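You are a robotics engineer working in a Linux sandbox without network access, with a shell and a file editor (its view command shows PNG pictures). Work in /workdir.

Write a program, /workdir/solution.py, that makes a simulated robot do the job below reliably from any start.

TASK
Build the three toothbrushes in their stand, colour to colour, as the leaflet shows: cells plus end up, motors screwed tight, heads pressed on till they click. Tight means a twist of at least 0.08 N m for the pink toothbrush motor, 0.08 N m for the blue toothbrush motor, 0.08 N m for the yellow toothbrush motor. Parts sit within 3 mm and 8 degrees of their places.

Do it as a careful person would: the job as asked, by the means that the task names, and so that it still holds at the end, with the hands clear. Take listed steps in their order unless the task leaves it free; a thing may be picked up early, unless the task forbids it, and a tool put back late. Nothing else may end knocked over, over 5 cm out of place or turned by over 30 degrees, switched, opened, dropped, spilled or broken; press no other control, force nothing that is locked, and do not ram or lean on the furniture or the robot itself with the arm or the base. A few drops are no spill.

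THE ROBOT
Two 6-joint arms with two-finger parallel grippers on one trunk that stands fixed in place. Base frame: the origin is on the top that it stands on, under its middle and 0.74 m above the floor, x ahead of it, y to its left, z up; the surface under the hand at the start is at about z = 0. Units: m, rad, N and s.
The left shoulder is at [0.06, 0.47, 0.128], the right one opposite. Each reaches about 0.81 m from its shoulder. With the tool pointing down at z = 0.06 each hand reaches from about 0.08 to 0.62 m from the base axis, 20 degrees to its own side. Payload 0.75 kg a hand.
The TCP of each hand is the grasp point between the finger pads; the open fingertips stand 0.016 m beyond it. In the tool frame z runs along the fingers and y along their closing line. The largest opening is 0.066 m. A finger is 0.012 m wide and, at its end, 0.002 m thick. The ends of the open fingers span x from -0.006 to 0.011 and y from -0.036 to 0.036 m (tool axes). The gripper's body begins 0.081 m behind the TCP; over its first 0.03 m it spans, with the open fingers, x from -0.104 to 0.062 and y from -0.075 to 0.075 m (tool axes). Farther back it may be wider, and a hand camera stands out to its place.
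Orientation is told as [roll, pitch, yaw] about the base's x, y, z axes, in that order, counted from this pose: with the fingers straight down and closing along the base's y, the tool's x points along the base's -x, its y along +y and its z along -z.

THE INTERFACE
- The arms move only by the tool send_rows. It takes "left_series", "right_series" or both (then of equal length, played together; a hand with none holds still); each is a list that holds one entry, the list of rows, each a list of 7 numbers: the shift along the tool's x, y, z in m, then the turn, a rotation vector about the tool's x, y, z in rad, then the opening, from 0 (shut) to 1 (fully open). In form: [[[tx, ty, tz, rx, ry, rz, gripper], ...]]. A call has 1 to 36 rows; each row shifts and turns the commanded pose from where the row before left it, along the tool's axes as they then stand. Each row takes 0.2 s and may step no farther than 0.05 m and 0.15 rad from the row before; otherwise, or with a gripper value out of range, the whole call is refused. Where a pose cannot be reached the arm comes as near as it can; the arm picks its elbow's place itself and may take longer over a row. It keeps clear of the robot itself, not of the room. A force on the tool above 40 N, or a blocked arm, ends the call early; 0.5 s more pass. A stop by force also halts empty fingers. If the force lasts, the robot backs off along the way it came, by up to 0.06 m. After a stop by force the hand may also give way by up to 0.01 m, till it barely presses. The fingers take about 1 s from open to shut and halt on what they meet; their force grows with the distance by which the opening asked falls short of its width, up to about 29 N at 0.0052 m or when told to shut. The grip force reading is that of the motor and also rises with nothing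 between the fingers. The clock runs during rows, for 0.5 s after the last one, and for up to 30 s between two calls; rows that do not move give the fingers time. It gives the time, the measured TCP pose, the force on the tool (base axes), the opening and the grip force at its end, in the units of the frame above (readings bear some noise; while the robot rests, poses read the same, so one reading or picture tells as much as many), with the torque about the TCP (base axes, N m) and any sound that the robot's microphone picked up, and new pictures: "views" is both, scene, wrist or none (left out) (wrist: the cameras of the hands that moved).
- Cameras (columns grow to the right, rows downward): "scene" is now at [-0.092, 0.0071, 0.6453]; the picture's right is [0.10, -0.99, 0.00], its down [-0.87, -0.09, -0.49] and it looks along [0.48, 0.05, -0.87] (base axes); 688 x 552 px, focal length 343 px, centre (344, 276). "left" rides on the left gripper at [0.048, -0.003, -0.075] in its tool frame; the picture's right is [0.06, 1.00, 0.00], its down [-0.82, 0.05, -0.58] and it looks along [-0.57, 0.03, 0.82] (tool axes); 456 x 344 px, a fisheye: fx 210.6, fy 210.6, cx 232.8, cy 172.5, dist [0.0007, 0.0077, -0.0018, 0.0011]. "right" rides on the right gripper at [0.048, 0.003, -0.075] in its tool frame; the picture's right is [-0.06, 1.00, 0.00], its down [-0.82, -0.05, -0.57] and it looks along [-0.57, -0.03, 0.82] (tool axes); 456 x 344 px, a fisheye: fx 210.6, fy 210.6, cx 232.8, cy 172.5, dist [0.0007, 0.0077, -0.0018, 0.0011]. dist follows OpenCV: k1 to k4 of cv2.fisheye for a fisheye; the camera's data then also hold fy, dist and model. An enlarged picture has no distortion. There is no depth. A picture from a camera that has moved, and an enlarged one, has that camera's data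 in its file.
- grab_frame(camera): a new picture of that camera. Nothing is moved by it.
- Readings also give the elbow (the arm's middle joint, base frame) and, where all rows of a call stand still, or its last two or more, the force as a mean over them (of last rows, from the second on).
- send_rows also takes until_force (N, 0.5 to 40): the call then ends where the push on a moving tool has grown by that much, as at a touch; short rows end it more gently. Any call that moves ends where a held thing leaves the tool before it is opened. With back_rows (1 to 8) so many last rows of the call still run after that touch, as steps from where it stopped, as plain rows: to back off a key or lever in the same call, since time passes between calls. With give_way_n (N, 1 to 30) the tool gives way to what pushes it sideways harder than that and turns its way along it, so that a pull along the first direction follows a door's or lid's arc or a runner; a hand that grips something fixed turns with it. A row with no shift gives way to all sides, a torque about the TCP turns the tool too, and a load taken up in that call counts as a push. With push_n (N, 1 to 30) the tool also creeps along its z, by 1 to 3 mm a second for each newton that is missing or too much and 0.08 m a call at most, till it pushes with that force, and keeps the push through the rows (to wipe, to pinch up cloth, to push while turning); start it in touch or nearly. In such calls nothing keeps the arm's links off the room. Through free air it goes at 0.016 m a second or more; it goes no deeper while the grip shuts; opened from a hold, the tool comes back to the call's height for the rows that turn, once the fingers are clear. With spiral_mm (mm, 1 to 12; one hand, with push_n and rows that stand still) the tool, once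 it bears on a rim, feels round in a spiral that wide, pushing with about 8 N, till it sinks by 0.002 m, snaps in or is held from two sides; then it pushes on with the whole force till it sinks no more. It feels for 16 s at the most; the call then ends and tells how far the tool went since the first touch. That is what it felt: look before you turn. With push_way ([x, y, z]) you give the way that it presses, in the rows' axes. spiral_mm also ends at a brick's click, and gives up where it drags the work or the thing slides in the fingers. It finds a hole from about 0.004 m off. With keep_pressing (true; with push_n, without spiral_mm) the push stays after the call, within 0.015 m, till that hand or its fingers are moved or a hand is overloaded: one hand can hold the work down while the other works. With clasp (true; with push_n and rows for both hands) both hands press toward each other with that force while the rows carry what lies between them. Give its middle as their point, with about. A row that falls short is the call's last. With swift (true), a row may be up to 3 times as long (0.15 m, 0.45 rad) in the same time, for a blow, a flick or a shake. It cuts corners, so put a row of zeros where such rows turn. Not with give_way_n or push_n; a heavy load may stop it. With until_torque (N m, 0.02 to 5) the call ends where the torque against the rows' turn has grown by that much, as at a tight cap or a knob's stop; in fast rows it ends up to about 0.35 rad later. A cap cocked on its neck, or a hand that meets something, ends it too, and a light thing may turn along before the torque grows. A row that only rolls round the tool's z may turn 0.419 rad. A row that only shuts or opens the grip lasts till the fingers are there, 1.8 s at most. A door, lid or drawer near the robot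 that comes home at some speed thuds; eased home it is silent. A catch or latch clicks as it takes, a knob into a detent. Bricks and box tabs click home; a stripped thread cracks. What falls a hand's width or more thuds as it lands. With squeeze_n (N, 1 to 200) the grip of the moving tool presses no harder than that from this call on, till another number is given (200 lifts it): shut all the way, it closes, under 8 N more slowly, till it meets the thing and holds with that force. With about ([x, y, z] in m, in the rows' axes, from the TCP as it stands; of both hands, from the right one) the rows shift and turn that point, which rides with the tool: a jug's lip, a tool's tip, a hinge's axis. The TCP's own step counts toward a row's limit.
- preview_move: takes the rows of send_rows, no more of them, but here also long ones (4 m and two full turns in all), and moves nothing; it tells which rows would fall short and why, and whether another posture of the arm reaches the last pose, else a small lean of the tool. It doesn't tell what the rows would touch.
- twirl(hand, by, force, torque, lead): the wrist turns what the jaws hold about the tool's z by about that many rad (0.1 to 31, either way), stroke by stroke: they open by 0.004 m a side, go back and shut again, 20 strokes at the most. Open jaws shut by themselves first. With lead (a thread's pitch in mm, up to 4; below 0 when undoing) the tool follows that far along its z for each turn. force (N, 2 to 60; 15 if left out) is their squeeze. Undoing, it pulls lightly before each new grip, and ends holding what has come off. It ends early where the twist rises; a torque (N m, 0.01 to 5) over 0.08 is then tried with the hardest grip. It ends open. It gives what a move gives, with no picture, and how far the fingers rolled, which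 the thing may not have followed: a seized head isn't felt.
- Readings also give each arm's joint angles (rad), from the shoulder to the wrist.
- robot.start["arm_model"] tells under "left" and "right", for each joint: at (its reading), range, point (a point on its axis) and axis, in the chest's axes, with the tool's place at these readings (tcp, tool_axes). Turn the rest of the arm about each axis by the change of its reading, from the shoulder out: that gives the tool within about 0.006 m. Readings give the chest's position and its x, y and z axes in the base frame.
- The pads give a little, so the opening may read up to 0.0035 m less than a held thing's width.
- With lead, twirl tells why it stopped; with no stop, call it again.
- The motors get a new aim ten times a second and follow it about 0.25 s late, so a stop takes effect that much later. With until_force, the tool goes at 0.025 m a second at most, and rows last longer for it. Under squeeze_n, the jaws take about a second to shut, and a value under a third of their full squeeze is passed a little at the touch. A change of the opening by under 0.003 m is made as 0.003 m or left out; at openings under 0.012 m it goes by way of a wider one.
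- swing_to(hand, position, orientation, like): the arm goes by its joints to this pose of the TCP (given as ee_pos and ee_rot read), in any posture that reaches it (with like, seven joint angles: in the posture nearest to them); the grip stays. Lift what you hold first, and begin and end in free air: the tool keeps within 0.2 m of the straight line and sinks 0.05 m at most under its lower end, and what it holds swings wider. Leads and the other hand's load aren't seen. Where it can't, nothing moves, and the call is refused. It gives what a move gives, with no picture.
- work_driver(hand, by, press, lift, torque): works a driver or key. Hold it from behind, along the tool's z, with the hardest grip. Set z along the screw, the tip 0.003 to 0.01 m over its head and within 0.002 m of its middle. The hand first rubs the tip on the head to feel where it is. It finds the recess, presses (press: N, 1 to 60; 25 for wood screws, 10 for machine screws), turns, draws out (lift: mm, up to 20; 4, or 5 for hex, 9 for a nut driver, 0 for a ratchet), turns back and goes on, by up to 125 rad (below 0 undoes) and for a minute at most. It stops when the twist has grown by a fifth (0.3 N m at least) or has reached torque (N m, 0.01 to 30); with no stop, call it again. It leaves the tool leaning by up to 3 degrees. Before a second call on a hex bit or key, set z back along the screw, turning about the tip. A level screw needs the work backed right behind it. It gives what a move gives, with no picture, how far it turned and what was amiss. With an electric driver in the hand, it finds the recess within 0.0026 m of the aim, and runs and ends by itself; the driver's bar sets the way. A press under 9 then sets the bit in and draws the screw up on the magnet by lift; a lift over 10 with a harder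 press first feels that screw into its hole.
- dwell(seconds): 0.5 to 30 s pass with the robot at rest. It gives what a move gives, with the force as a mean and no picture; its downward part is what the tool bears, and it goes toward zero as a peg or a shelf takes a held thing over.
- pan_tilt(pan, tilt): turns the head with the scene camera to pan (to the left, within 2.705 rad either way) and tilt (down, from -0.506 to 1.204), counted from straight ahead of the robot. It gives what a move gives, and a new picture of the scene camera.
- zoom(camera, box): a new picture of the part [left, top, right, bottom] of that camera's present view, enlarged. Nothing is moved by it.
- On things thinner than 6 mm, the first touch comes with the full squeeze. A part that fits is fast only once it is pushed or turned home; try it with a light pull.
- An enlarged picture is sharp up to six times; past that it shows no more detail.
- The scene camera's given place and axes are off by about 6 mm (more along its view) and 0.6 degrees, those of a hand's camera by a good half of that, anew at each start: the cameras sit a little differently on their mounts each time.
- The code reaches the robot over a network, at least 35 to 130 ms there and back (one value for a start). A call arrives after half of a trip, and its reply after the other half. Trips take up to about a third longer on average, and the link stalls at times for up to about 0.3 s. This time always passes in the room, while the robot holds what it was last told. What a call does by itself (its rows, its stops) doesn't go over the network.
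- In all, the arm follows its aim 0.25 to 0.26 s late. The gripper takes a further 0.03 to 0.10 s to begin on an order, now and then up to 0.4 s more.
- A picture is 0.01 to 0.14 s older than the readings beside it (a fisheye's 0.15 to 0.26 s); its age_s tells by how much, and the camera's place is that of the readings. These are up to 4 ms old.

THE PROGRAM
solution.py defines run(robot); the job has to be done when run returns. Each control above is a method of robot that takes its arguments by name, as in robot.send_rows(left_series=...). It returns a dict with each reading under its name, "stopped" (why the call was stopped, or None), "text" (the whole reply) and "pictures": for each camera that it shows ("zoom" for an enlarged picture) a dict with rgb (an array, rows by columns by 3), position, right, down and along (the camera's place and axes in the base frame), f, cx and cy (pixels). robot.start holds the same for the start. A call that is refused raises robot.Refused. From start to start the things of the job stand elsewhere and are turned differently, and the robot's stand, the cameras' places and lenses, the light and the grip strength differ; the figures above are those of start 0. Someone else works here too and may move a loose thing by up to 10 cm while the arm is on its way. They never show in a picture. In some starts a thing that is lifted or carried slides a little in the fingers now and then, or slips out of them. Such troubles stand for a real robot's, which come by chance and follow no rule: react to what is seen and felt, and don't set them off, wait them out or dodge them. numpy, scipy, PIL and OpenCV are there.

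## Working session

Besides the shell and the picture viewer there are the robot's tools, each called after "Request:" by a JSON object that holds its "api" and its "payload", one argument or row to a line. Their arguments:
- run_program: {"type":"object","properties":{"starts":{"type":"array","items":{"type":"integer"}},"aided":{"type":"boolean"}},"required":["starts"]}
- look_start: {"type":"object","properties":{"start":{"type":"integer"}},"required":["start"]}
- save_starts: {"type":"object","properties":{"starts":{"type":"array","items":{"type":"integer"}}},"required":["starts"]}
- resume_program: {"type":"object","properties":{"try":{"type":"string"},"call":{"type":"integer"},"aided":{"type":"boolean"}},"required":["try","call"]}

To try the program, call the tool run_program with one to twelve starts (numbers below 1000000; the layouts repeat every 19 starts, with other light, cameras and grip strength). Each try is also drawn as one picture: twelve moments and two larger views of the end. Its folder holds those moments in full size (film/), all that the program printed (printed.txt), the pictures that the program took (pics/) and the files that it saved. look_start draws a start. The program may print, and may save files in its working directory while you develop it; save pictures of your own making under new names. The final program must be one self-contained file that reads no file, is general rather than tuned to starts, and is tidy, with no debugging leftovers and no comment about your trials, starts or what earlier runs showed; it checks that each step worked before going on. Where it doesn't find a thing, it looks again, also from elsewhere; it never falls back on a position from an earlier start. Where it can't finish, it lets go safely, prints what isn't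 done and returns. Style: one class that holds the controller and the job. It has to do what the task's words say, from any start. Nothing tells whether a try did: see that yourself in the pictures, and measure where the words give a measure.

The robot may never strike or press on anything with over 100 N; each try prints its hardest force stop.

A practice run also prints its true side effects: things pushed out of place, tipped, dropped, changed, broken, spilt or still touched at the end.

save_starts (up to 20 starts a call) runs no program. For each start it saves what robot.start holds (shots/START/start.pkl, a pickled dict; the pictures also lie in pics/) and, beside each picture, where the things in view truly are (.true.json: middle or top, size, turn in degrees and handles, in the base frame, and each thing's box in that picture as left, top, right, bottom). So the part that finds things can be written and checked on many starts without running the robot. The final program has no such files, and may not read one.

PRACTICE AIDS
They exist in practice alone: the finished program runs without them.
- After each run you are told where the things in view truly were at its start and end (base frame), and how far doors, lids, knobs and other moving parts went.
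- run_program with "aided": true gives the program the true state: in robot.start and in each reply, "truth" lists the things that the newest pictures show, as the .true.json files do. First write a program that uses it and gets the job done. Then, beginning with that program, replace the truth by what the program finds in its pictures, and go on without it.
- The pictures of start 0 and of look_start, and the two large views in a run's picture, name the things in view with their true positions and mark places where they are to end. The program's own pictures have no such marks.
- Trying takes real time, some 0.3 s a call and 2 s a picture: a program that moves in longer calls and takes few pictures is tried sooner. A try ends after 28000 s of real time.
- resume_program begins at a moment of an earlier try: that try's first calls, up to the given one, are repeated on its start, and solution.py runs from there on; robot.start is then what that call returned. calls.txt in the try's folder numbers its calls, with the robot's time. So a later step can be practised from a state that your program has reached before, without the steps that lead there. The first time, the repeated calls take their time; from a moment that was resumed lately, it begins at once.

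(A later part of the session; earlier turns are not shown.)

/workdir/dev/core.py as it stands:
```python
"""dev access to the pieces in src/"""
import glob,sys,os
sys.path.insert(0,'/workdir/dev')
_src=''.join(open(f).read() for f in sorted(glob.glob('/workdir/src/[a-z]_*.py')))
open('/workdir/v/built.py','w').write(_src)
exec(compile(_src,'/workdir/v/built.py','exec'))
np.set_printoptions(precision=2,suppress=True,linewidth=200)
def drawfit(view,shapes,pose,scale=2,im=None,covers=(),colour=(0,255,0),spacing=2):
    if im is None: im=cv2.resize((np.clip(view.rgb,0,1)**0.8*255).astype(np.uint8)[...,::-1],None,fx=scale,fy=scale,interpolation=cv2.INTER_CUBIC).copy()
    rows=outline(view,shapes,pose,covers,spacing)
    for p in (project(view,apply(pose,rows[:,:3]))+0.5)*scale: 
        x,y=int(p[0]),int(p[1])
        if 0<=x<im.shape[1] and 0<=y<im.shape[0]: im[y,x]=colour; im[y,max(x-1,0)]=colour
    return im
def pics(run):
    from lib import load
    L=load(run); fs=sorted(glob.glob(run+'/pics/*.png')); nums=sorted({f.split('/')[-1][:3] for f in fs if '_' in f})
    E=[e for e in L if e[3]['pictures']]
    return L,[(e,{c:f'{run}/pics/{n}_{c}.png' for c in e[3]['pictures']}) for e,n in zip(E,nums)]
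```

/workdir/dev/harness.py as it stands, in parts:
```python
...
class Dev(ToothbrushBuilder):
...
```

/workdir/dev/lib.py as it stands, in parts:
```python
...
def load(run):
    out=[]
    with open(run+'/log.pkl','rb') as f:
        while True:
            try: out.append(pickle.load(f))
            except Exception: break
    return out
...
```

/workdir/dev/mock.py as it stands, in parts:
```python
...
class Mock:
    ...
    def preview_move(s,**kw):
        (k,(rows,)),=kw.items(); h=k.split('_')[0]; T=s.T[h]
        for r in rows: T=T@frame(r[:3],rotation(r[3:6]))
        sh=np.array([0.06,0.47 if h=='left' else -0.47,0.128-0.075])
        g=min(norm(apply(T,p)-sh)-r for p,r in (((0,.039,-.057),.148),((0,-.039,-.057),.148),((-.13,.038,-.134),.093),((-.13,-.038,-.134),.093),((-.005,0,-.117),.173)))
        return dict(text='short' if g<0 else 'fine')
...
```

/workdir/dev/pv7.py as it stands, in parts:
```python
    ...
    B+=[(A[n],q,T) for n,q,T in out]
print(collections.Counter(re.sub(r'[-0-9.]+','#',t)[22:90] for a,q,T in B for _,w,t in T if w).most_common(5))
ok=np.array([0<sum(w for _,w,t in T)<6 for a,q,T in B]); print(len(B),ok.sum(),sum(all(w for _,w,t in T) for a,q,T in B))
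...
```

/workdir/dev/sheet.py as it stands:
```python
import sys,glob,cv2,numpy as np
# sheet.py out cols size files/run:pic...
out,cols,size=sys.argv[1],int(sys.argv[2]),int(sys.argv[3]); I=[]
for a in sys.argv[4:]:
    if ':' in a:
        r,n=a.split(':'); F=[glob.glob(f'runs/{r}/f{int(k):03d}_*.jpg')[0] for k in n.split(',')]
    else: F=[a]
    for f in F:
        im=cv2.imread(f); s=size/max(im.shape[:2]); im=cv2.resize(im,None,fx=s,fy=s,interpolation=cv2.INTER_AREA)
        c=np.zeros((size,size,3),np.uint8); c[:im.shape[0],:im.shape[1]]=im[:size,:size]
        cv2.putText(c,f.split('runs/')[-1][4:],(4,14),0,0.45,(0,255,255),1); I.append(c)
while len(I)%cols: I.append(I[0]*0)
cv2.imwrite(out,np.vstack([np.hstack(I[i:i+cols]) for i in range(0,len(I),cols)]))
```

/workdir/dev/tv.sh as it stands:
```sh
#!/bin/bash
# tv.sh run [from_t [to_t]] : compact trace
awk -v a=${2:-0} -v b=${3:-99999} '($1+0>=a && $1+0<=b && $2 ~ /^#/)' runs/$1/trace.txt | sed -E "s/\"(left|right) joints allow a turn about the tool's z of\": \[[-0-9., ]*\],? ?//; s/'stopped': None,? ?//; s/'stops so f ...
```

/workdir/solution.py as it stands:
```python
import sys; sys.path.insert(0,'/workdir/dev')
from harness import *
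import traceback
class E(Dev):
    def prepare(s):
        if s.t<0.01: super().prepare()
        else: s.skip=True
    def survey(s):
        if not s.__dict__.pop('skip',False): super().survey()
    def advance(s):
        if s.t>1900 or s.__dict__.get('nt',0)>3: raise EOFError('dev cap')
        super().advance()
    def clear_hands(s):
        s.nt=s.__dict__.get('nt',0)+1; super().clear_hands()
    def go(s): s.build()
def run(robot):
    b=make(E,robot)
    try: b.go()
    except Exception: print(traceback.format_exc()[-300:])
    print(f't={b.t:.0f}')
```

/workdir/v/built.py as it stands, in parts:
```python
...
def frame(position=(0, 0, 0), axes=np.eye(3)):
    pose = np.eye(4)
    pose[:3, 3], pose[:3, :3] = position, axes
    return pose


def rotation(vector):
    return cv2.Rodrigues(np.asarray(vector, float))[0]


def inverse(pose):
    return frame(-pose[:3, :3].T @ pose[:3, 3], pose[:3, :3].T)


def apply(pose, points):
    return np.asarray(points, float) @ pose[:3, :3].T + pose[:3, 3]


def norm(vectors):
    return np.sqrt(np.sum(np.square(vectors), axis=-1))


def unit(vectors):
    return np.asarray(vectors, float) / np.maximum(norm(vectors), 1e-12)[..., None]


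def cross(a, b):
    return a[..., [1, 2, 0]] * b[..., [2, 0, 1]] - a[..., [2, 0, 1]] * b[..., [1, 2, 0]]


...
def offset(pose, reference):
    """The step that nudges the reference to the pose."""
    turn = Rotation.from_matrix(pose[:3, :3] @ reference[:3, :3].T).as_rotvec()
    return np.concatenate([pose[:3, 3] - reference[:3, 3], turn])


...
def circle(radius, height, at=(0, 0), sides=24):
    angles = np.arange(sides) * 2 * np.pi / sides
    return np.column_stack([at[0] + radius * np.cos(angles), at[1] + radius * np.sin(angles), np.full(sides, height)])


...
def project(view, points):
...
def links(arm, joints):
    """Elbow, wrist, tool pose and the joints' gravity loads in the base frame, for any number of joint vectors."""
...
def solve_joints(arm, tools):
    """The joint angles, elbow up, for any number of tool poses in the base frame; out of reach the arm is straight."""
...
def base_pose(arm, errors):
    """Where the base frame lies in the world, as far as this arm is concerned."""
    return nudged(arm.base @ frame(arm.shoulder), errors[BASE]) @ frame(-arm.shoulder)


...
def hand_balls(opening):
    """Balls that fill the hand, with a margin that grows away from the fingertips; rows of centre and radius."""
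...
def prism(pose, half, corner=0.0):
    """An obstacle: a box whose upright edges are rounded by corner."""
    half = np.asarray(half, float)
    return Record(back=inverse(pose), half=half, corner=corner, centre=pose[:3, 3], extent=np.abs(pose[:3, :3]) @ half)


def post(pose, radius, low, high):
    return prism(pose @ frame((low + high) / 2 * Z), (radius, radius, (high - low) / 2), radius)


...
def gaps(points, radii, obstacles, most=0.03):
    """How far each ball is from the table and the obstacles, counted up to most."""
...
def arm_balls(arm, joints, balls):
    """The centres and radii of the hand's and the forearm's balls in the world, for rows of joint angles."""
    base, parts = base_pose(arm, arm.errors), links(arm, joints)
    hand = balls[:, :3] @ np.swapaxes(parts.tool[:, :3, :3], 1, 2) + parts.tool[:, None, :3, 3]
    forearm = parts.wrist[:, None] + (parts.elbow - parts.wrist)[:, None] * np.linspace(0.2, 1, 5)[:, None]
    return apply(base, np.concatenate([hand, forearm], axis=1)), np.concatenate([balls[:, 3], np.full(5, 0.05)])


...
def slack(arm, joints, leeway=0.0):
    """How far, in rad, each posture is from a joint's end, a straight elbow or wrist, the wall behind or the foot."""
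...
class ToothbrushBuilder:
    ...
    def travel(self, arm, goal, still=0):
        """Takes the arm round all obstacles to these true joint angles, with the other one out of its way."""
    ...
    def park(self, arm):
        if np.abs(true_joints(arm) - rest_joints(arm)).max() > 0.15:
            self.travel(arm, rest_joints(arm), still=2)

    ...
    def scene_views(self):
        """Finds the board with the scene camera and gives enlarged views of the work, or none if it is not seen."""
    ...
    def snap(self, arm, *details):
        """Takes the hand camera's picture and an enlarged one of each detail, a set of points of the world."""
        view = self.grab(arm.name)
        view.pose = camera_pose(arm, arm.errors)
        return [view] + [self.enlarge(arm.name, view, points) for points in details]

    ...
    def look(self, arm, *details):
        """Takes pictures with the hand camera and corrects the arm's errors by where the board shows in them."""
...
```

View /workdir/v/a.png

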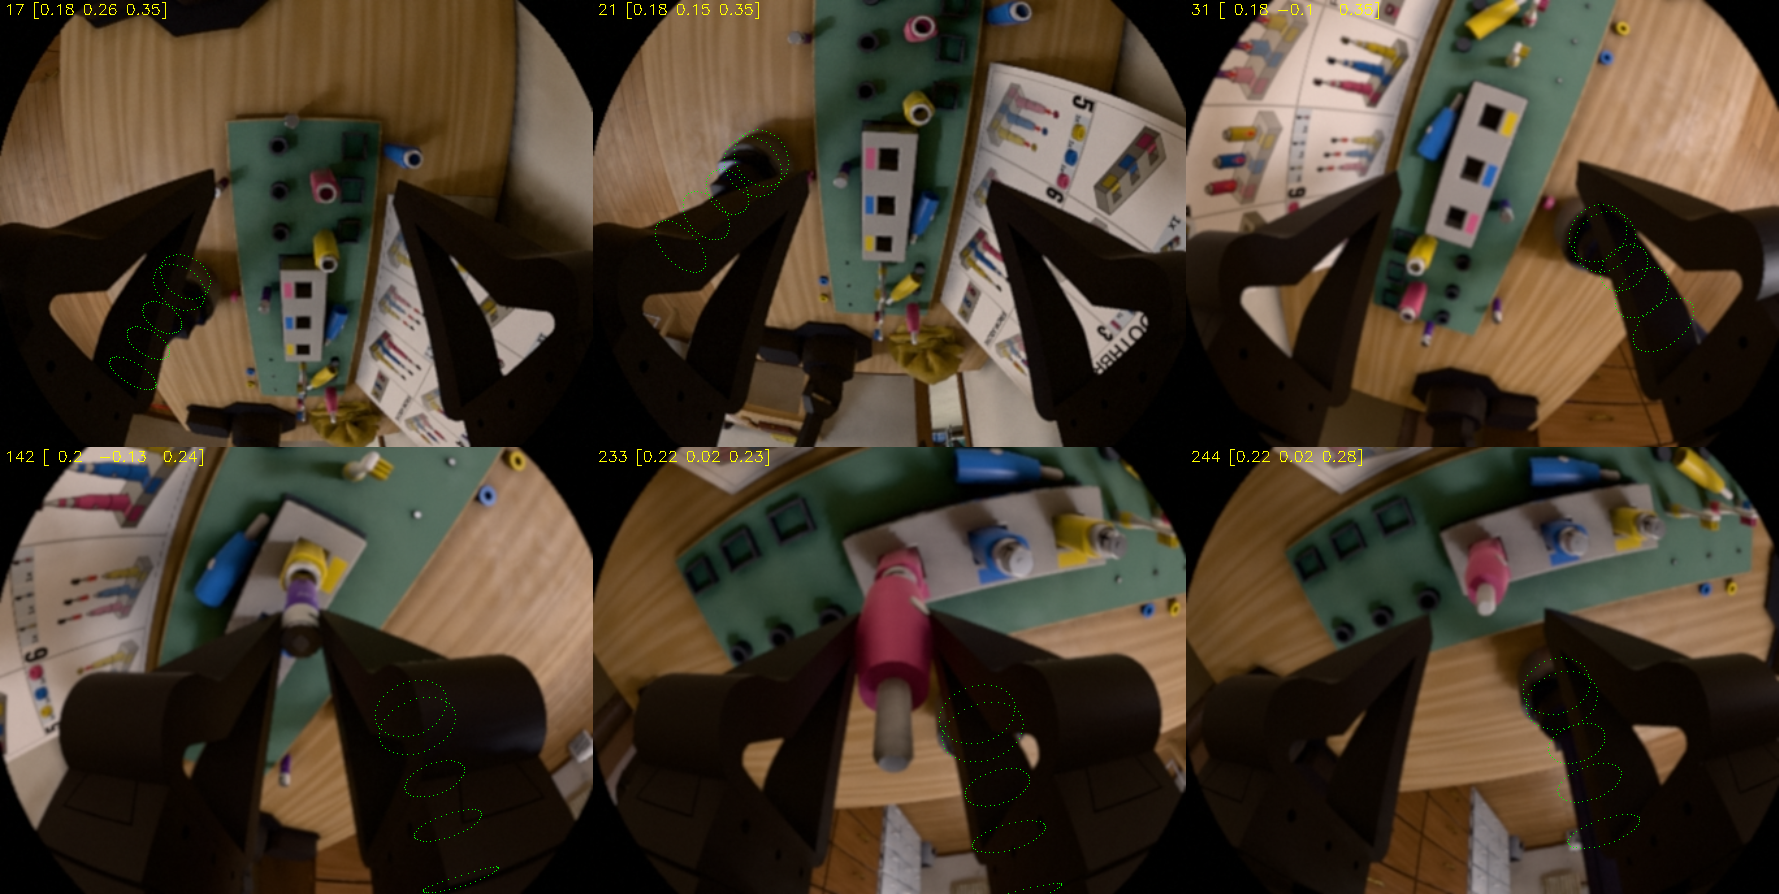

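```bash
cd /workdir; cat > dev/exp10.py <<'E'
import sys; sys.path.insert(0,'/workdir/dev')
from harness import *
def run(robot):
    b=Dev(robot); out=[]; b.prepare(); b.scene_views(); V=[]
    for arm in b.arms:
        b.look(arm)
    for arm in b.arms:
        B=base_pose(arm,arm.errors)
        for x,y,z in ((0.2,0.2,0.27),(0.03,0.24,0.25)):
            p=np.array([x,y*arm.side,z]); d=unit(np.array([0,0,0.1])-p); r=unit(cross(d,Z)); 
            for s in (1,-1):
                cam=frame(p,np.column_stack([s*r,cross(d,s*r),d])@rotation(-0.35*X))
                q=solve_joints(arm,cam@inverse(arm.eye))
                if slack(arm,q)>0: break
            else: continue
            try:
                b.travel(arm,q,still=2); b.look(arm)
                V+=[(B,v) for v in b.snap(arm,apply(B,np.array([[0,0,0],[0,0,.25]])))]
            except RuntimeError as e: print(e)
        b.park(arm)
    pickle.dump(V,open('views.pkl','wb'))
    rng=np.random.default_rng(1)
    def bad(arm,q):
        tools=links(arm,np.linspace(arm.aim,q,5)).tool
        rows=[[*offset(inverse(a)@c,np.eye(4)).tolist(),0.4] for a,c in zip(tools,tools[1:])]
        t=robot.preview_move(**{arm.name+'_series':[rows]})['text']
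        return 'row 4' in t,t
    while len(out)<50:
        arm=b.arms[len(out)%2]; h=arm.side*rng.uniform(-0.3,1.5); z=rng.uniform(0.015,0.03)
        lean=rng.uniform(0,1)**1.5*0.7; az=rng.uniform(0,6.3)
        R=rotation(lean*np.array([np.cos(az),np.sin(az),0]))@rotation(rng.uniform(0,6.3)*Z)@TOOL_DOWN
        def Q(r): return solve_joints(arm,frame([r*np.cos(h),r*np.sin(h),z],R))
        lo,hi=0.02,0.212; T=[]
        K=np.array([Q(r) for r in np.linspace(lo,hi,8)])
        if slack(arm,K).min()<0 or np.ptp(K,axis=0).max()>1.2: continue
        for _ in range(6):
            m=(lo+hi)/2; w,t=bad(arm,Q(m)); T.append((Q(m),w,t))
            if w: lo=m
            else: hi=m
        out.append((arm.name,Q((lo+hi)/2),T))
    pickle.dump((out,b.arms),open('preview.pkl','wb'))
E
cp dev/exp10.py solution.py; python3 -c "
import sys; sys.path.insert(0,'dev'); import exp10"
```

```text
(no output)
```

Request:
{"api": "run_program", "payload": {
  "starts": [6],
  "aided": true
}}

```text
start 6: the program ran to its end; ended at 49 s after 324 calls; force stops 0; side effects: none; picture: runs/028_start6/film.png
truly, at the start (base frame, m): pink toothbrush handle middle [0.203, 0.177, 0.049], turned 17.0 degrees; toothbrush dry cell middle [0.127, 0.006, 0.039], turned 165.0 degrees; pink name ring middle [0.072, -0.014, 0.008], turned -98.0 degrees; blue toothbrush handle middle [0.298, 0.213, 0.035], turned 10.0 degrees; toothbrush dry cell middle [0.077, 0.169, 0.025], turned -3.0 degrees; blue name ring middle [0.073, -0.224, 0.004], turned 86.0 degrees; yellow toothbrush handle middle [0.208, 0.094, 0.049], turned 51.0 degrees; toothbrush dry cell middle [0.168, 0.248, 0.039], turned 39.0 degrees; yellow name ring middle [0.066, -0.276, 0.004], turned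 146.0 degrees; pink toothbrush motor middle [0.241, -0.277, 0.055], turned -90.0 degrees; pink bristled brush head middle [0.179, -0.221, 0.052], turned -90.0 degrees; blue toothbrush motor middle [0.23, -0.066, 0.027], turned 167.0 degrees; blue bristled brush head middle [0.179, -0.277, 0.052], turned -90.0 degrees; yellow toothbrush motor middle [0.214, -0.218, 0.026], turned 147.0 degrees; yellow bristled brush head middle [0.179, -0.165, 0.052], turned -90.0 degrees; toothbrush leaflet middle [0.391, -0.057, 0.133], turned -90.0 degrees
truly, at the end (base frame, m): pink toothbrush handle middle [0.203, 0.177, 0.049], turned 17.0 degrees; toothbrush dry cell middle [0.127, 0.006, 0.039], turned 165.0 degrees; pink name ring middle [0.072, -0.014, 0.008], turned -98.0 degrees; blue toothbrush handle middle [0.298, 0.213, 0.035], turned 10.0 degrees; toothbrush dry cell middle [0.077, 0.169, 0.025], turned -3.0 degrees; blue name ring middle [0.073, -0.224, 0.004], turned 86.0 degrees; yellow toothbrush handle middle [0.208, 0.094, 0.049], turned 51.0 degrees; toothbrush dry cell middle [0.168, 0.248, 0.039], turned 39.0 degrees; yellow name ring middle [0.066, -0.276, 0.004], turned 146.0 degrees; pink toothbrush motor middle [0.241, -0.277, 0.055], turned -90.0 degrees; pink bristled brush head middle [0.179, -0.221, 0.052], turned -90.0 degrees; blue toothbrush motor middle [0.23, -0.066, 0.027], turned 167.0 degrees; blue bristled brush head middle [0.179, -0.277, 0.052], turned -90.0 degrees; yellow toothbrush motor middle [0.214, -0.218, 0.026], turned 147.0 degrees; yellow bristled brush head middle [0.179, -0.165, 0.052], turned -90.0 degrees; small yellow t-shirt middle [0.299, -0.451, 0.032], its own corners (two of the hem, then the upper outer ends)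 [[0.22, -0.455, 0.001], [0.292, -0.447, 0.001], [0.348, -0.549, 0.001], [0.244, -0.374, 0.001]], the middle of its top edge [0.383, -0.473, 0.005], 20% lying open
```

```bash
cd /workdir; cat > dev/u5.py <<'E'
import sys; sys.path.insert(0,'/workdir/dev')
from harness import *
V=pickle.load(open('/workdir/runs/028_start6/views.pkl','rb')); I=[]
for B,v in V[1::2]:
    im=(np.clip(v.rgb,0,1)**0.5*255).astype(np.uint8)[...,::-1].copy(); s=450/im.shape[0]; im=cv2.resize(im,(450,450))
    for z in (0,.03,.1,.15,.2):
        for q in project(v,apply(B,circle(.045 if z<.05 else .03,z,sides=40)))*s: cv2.circle(im,(int(q[0]),int(q[1])),0,(0,255,0))
    I.append(im)
cv2.imwrite('/workdir/v/a.png',np.hstack(I))
out,arms=pickle.load(open('/workdir/runs/028_start6/preview.pkl','rb')); A={a.name:a for a in arms}
obst=[post(frame(),0.045,0,0.03),prism(frame(-0.25*X),(0.28,0.03,0.7),0.03)]
import collections,re
print(collections.Counter(re.sub(r'[-0-9.]+','#',t)[22:100] for a,q,T in out for _,w,t in T if w).most_common(4))
for n,q,T in out:
    a=A[n]; a.base=np.eye(4); a.errors=a.errors*0
    g=gaps(*arm_balls(a,q[None],hand_balls(.026)),obst,0.1)[0]; i=g.argmin(); t=links(a,q).tool
    print(n[0],sum(w for _,w,t in T),f'{g.min()*1000:.0f}',i,f'r={norm(t[:2,3])*1000:.0f}',end=' | ')
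E
python3 dev/u5.py
```

```text
[("hort: row # (row #: the arm would meet the robot's body; short by # m and # ra", 79), ("short: row # (row #: the arm would meet the robot's body; short by # m and # r", 67)]
l 4 -17 67 r=66 | r 2 -15 79 r=129 | l 2 -18 66 r=120 | r 2 -5 71 r=94 | l 4 -1 1 r=174 | r 3 -8 65 r=126 | l 2 5 60 r=93 | r 2 5 0 r=72 | l 3 -22 72 r=78 | r 4 5 81 r=183 | l 3 -9 66 r=135 | r 5 -13 75 r=115 | l 2 -23 78 r=72 | r 2 -1 72 r=58 | l 3 -3 4 r=87 | r 3 -12 59 r=105 | l 5 -13 54 r=114 | r 3 -6 79 r=136 | l 3 7 5 r=87 | r 3 -8 59 r=96 | l 2 -37 75 r=165 | r 2 -7 54 r=142 | l 3 -26 78 r=106 | r 2 -20 75 r=142 | l 4 -16 66 r=90 | r 2 -16 72 r=76 | l 3 -10 79 r=136 | r 3 -1 4 r=61 | l 3 -15 66 r=105 | r 3 -25 54 r=96 | l 3 -20 66 r=105 | r 3 0 59 r=97 | l 4 -4 54 r=103 | r 2 -30 77 r=82 | l 2 -9 80 r=142 | r 5 -9 54 r=115 | l 3 -15 71 r=96 | r 3 -9 59 r=105 | l 3 -16 72 r=88 | r 2 3 5 r=94 | l 3 -10 54 r=97 | r 2 -10 59 r=124 | l 4 -10 59 r=102 | r 2 -8 72 r=76 | l 4 -41 82 r=156 | r 3 -22 81 r=100 | l 3 -1 71 r=87 | r 1 -25 75 r=117 | l 4 -11 79 r=108 | r 3 -9 54 r=106 | 
```

View /workdir/v/a.png

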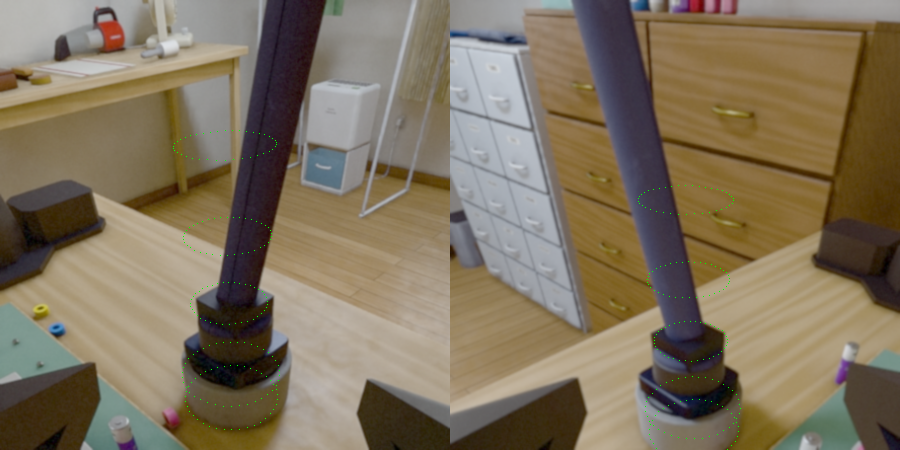

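```bash
cd /workdir; cat > dev/u6.py <<'E'
import sys; sys.path.insert(0,'/workdir/dev')
from harness import *
from scipy.optimize import least_squares
out,arms=pickle.load(open('/workdir/runs/028_start6/preview.pkl','rb')); A={a.name:a for a in arms}
for a in arms: a.base=np.eye(4); a.errors=a.errors*0
P=np.array([arm_balls(A[n],q[None],hand_balls(.026))[0][0] for n,q,T in out]); rad=arm_balls(arms[0],out[0][1][None],hand_balls(.026))[1]
def model(p): return [post(frame(),p[0],0,p[1]),post(frame(),p[2],0,p[3]),post(frame(.1*Z,rotation(-0.17*Y)),p[4],0,.6)]
def g(p): return gaps(P,rad,model(p),0.1)
def res(p): x=g(p); return np.minimum(x[:,:18].min(1),x[:,18:].min(1)+.002)*1000
for p in ([.045,.035,.035,.1,.018],[.05,.055,.035,.1,.018],[.05,.05,.03,.1,.022]):
    print(p,np.percentile(res(p),[0,10,25,50,75,90,100]))
    r=least_squares(res,p,loss='soft_l1',x_scale=.01); print(r.x*1000,np.percentile(res(r.x),[0,10,25,50,75,90,100]))
x=g(r.x)
for i in np.argsort(-res(r.x))[:10]: j=x[i].argmin(); print(round(res(r.x)[i]),j,P[i,j]*1000,rad[j])
E
python3 dev/u6.py
```

```text
[0.045, 0.035, 0.035, 0.1, 0.018] [-20.3679 -15.7816 -10.8968  -5.8207  -0.3969   5.255    9.4398]
[ 45.6768  67.8779 -61.6336 129.0318 -49.9454] [-12.4523  -5.3161  -1.2669   0.6706   5.1801   6.9718  12.0585]
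[0.05, 0.055, 0.035, 0.1, 0.018] [-20.3679 -15.7816 -10.8968  -5.8207  -0.3969   3.6994   9.4398]
[-14.8927  55.     -56.4191 127.3791 -43.2852] [-5.1212 -2.6766 -0.1896  3.8815  6.9965 10.4367 14.2438]
[0.05, 0.05, 0.03, 0.1, 0.022] [-17.2342 -14.0641  -9.1308  -4.4202  -0.1519   5.4384   9.4398]
[ 30.3739  50.     -81.1419 157.9046  11.3819] [-5.1212 -3.1848 -0.7567  1.799   5.466   8.8181 12.8831]
13 80 [ 22.7091 -34.9161 118.7179] 0.021
12 72 [ 42.6802  -4.2197 110.4966] 0.021
11 79 [ 9.9273 39.8947 96.4091] 0.021
9 1 [ 92.5468 -18.7016  10.2886] 0.0008487999999999998
9 0 [68.3629 76.7667  9.7605] 0.0008487999999999998
9 71 [ 29.9314  20.1678 124.2459] 0.021
8 0 [184.5725  21.5612   8.8354] 0.0008487999999999998
7 54 [ -2.755  -44.4564  74.4256] 0.021
7 5 [113.858  -40.2231   7.8757] 0.0008487999999999998
7 1 [ 47.6136 -91.9524   7.754 ] 0.0008487999999999998
```

```bash
cd /workdir; X="travelled|near|CHECK|eye|scene|look" W=210 N=14 dev/tv.sh 027_start0 84 122; X="travelled|near|CHECK|eye|scene|room|look" W=200 N=44 dev/tv.sh 027_start0 1852 1964
```

```text
 84.9 #74 MOVE part=pink handle arm=left cost=0.00574 lean=0 w=26 pocket=0 goal=[ 0. 62. 26.]
 90.8 #77 refit part=pink handle hits=158 share=0.614 d=[ -0.8 0.7 0.9 9.1 1.6 790.5] mid=[ 60.1 191.7 49.5] spin=106 tilt=0.814 true=[ 60. 191. 49.]y-90.0t0 pic=4
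 90.8 #77 rerated costs=[2. 0.] change=[ 0. 2.9 0.9 9.1 1.6 790.5]
 92.4 #78 MOVE part=pink handle arm=left cost=0.0293 lean=0 w=26 pocket=0 goal=[ 0. 62. 26.]
 98.0 #81 refit part=pink handle hits=199 share=0.764 d=[ 0.1 -1.2 -0.3 -15.5 2.8 -778.7] mid=[ 60. 190.8 49.2] spin=61.7 tilt=0.367 true=[ 60. 191. 49.]y-90.0t0 pic=5
 98.0 #81 rerated costs=[2. 0.] change=[ -0.3 -3.1 -0.3 -15.5 2.8 -778.7]
 99.5 #82 MOVE part=pink handle arm=left cost=0.00577 lean=0 w=26 pocket=0 goal=[ 0. 62. 26.]
 105.4 #85 refit part=pink handle hits=164 share=0.63 d=[ -0.1 -0.2 0.3 -15.5 0.2 -863. ] mid=[ 60.1 190.9 49.5] spin=12.2 tilt=0.72 true=[ 60. 191. 49.]y-90.0t0 pic=6
 105.4 #85 rerated costs=[2. 0.] change=[ -2.2 -1.4 0.4 -15.5 0.2 -863. ]
 107.0 #86 MOVE part=pink handle arm=left cost=0.00888 lean=0 w=26 pocket=0 goal=[ 0. 62. 26.]
 112.6 #89 refit part=pink handle hits=223 share=0.812 d=[ 0.4 0.5 -0.1 6.1 -4.9 -200.6] mid=[ 60.3 191.2 49.5] spin=0.727 tilt=0.323 true=[ 60. 191. 49.]y-90.0t0 pic=7
 112.6 #89 rerated costs=[2. 1.2] change=[ -0.5 -0. -0.1 6.1 -4.9 -200.6]
 114.2 #90 MOVE part=pink handle arm=left cost=0.0132 lean=0 w=26 pocket=0 goal=[ 0. 62. 26.]
 118.3 #93 refit part=pink handle hits=234 share=0.835 d=[ 0. -0.4 -0.2 -4. -0.2 -6.2] mid=[ 60.3 190.9 49.3] spin=0.371 tilt=0.4 true=[ 60. 191. 49.]y-90.0t0 pic=8
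1852.6 #1293 MOVE part=yellow ring arm=right cost=0.853 lean=0 w=18 pocket=2 goal=[ 0. -62. 149.]
1859.8 #1296 refit part=yellow ring hits=133 share=0.886 d=[ 1.8 0.4 -1.5 3.2 -12.4 -0. ] mid=[ -58.3 -246.6 15.8] spin=-0.00125 tilt=0.702 true=[ -60. -247. 18.]y-90.0t0 pic=134
1859.8 #1296 rerated costs=[2.7 3.9] change=[ 1.5 0.3 -1.5 3.2 -12.4 -0. ]
1862.1 #1298 homed log=[0.3] d=[ 0.1 -0.3 0.4]
1864.1 #1300 homed log=[0.2] d=[ 0.4 0.2 -0.1]
1866.2 #1302 shut op=16 d=[ 0.5 -0.3 -0.2 1.2 0.1 0.8]
1872.6 #1306 load part=yellow ring hits=131 share=0.66 d=[-0.7 -0. -1. -6.9 -4.5 2.7] mid=[ -0.4 -62.5 187.6] spin=59.9 tilt=1.82 true=[ -1. -64. 189.]y-31.0t1 pic=135
1872.6 #1306 stack top=yellow motor lift=0 hits=10.3 share=0.0646 at=[ -8.5 -65. 168.7] axis=[-60.8 -16.6] pic=136
1875.6 #1309 homed log=[0.6 0.5 0.2] d=[ 0.1 -0.1 -0.4]
1876.5 #1310 sunk at=[ -7.2 -63.2 167.3] F=[-0.9 -2.7 4.1]
1877.3 #1311 sunk at=[ -7. -62.7 167.3] F=[-0.6 -2.7 7.2]
1878.2 #1312 sunk at=[ -6.7 -62.2 167.5] F=[-2.3 -3.8 7.3]
1880.3 #1316 load part=yellow ring hits=131 share=0.703 d=[ -0. -0.1 -0. 6.6 -14.6 -3. ] mid=[ -8. -65.4 187.2] spin=60.2 tilt=2.67 true=[ -8. -67. 189.]y-31.0t2 pic=137
1880.3 #1316 stack top=yellow motor lift=0 hits=20.1 share=0.16 at=[ -5.8 -63.5 168.8] axis=[-51. -5.8] pic=138
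1886.0 #1322 homed log=[0.6 0.9 1.4 1.6 0.6 0.2] d=[-0. 0.2 -0.2]
1886.8 #1323 sunk at=[ -7.5 -63.6 167.5] F=[-0.3 -1.6 6.6]
1887.7 #1324 sunk at=[ -7.4 -63.6 167.5] F=[-1.7 -2.9 6.7]
1888.5 #1325 sunk at=[ -7.4 -63.5 167.5] F=[-0.9 -2.1 8.3]
1890.7 #1329 load part=yellow ring hits=132 share=0.697 d=[-0. 0. -0.2 9.2 -9.4 1.1] mid=[ -8.4 -66.7 187.3] spin=59.9 tilt=2.31 true=[ -9. -68. 189.]y-32.0t1 pic=139
1890.7 #1329 stack top=yellow motor lift=0 hits=20.8 share=0.155 at=[ -5.2 -63.6 168.9] axis=[-44.9 -7.4] pic=140
1893.7 #1332 homed log=[0.8 0.7 0.3] d=[-0.3 -0. 0.6]
1894.5 #1333 sunk at=[ -7. -63.7 167.9] F=[-1.2 -4. 5.6]
1895.4 #1334 sunk at=[ -6.7 -63.2 167.9] F=[-0.7 -0.4 8.2]
1896.3 #1335 sunk at=[ -6.5 -62.8 167.8] F=[-2.1 -4. 8.5]
1898.5 #1339 load part=yellow ring hits=127 share=0.68 d=[-0. -0. 0.1 -9.6 -9.9 -1.3] mid=[ -7.2 -65.6 187.1] spin=60 tilt=2.31 true=[ -8. -67. 188.]y-33.0t1 pic=141
1898.5 #1339 stack top=yellow motor lift=0 hits=15.3 share=0.117 at=[ -5.4 -63.1 168.9] axis=[-42.7 -3.8] pic=142
1900.7 #1341 homed log=[0.4 0.1] d=[-0.1 0. 0.1]
1901.6 #1342 sunk at=[ -7.8 -62.5 167.8] F=[-1.5 -3.6 4.1]
1902.5 #1343 sunk at=[ -7.3 -61.5 167.8] F=[-0.6 -5.1 6.7]
1903.3 #1344 sunk at=[ -7. -60.9 168.1] F=[-1.6 -3.9 8.1]
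1905.4 #1348 load part=yellow ring hits=130 share=0.682 d=[ 0. 0. -0.1 2.3 -3.2 0. ] mid=[ -9.1 -64.7 187.9] spin=59.8 tilt=1.64 true=[-10. -66. 189.]y-33.0t1 pic=143
1905.4 #1348 stack top=yellow motor lift=0 hits=14.6 share=0.106 at=[ -7.1 -61.4 168.8] axis=[-49.8 5.9] pic=144
1907.7 #1350 homed log=[0.8 0.4] d=[ 0.2 -0.4 0.2]
1908.5 #1351 sunk at=[ -8.2 -63.4 168. ] F=[-0.5 -2.3 5.2]
1909.4 #1352 sunk at=[ -8. -62.6 167.8] F=[-1.5 -4.4 5.9]
1910.2 #1353 sunk at=[ -7.6 -61.4 168. ] F=[-2.1 -4.7 7.9]
1912.3 #1357 load part=yellow ring hits=130 share=0.689 d=[-0. 0. -0. -0.3 -7. -1.7] mid=[ -8.9 -65.6 187.8] spin=60.1 tilt=2.27 true=[-10. -66. 189.]y-33.0t2 pic=145
1912.3 #1357 stack top=yellow motor lift=0 hits=14.3 share=0.108 at=[ -5.8 -60.3 168.9] axis=[-45.9 15.1] pic=146
1917.1 #1362 homed log=[0.9 1.3 0.9 0.8 0.5] d=[-0.2 -0.4 0.4]
1918.0 #1363 sunk at=[ -8.1 -65. 168. ] F=[-1.3 -3.5 6.7]
1918.8 #1364 sunk at=[ -7.8 -64.5 167.9] F=[-0.8 -3.5 7.5]
1919.7 #1365 sunk at=[ -7.6 -63.6 168. ] F=[-2.4 -3.4 8.3]
1921.8 #1369 load part=yellow ring hits=127 share=0.67 d=[-0. -0. 0. -1.1 -2. -1. ] mid=[ -8.6 -66.4 186.7] spin=60.1 tilt=1.74 true=[-10. -67. 188.]y-33.0t1 pic=147
1921.8 #1369 stack top=yellow motor lift=0 hits=13.3 share=0.106 at=[ -6.9 -62.2 168.8] axis=[-51. 1.8] pic=148
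```

```bash
cd /workdir; python3 dev/sheet.py v/a.png 4 400 027_start0:4,5,6,8,134,135,136,138
```

```text
(no output)
```

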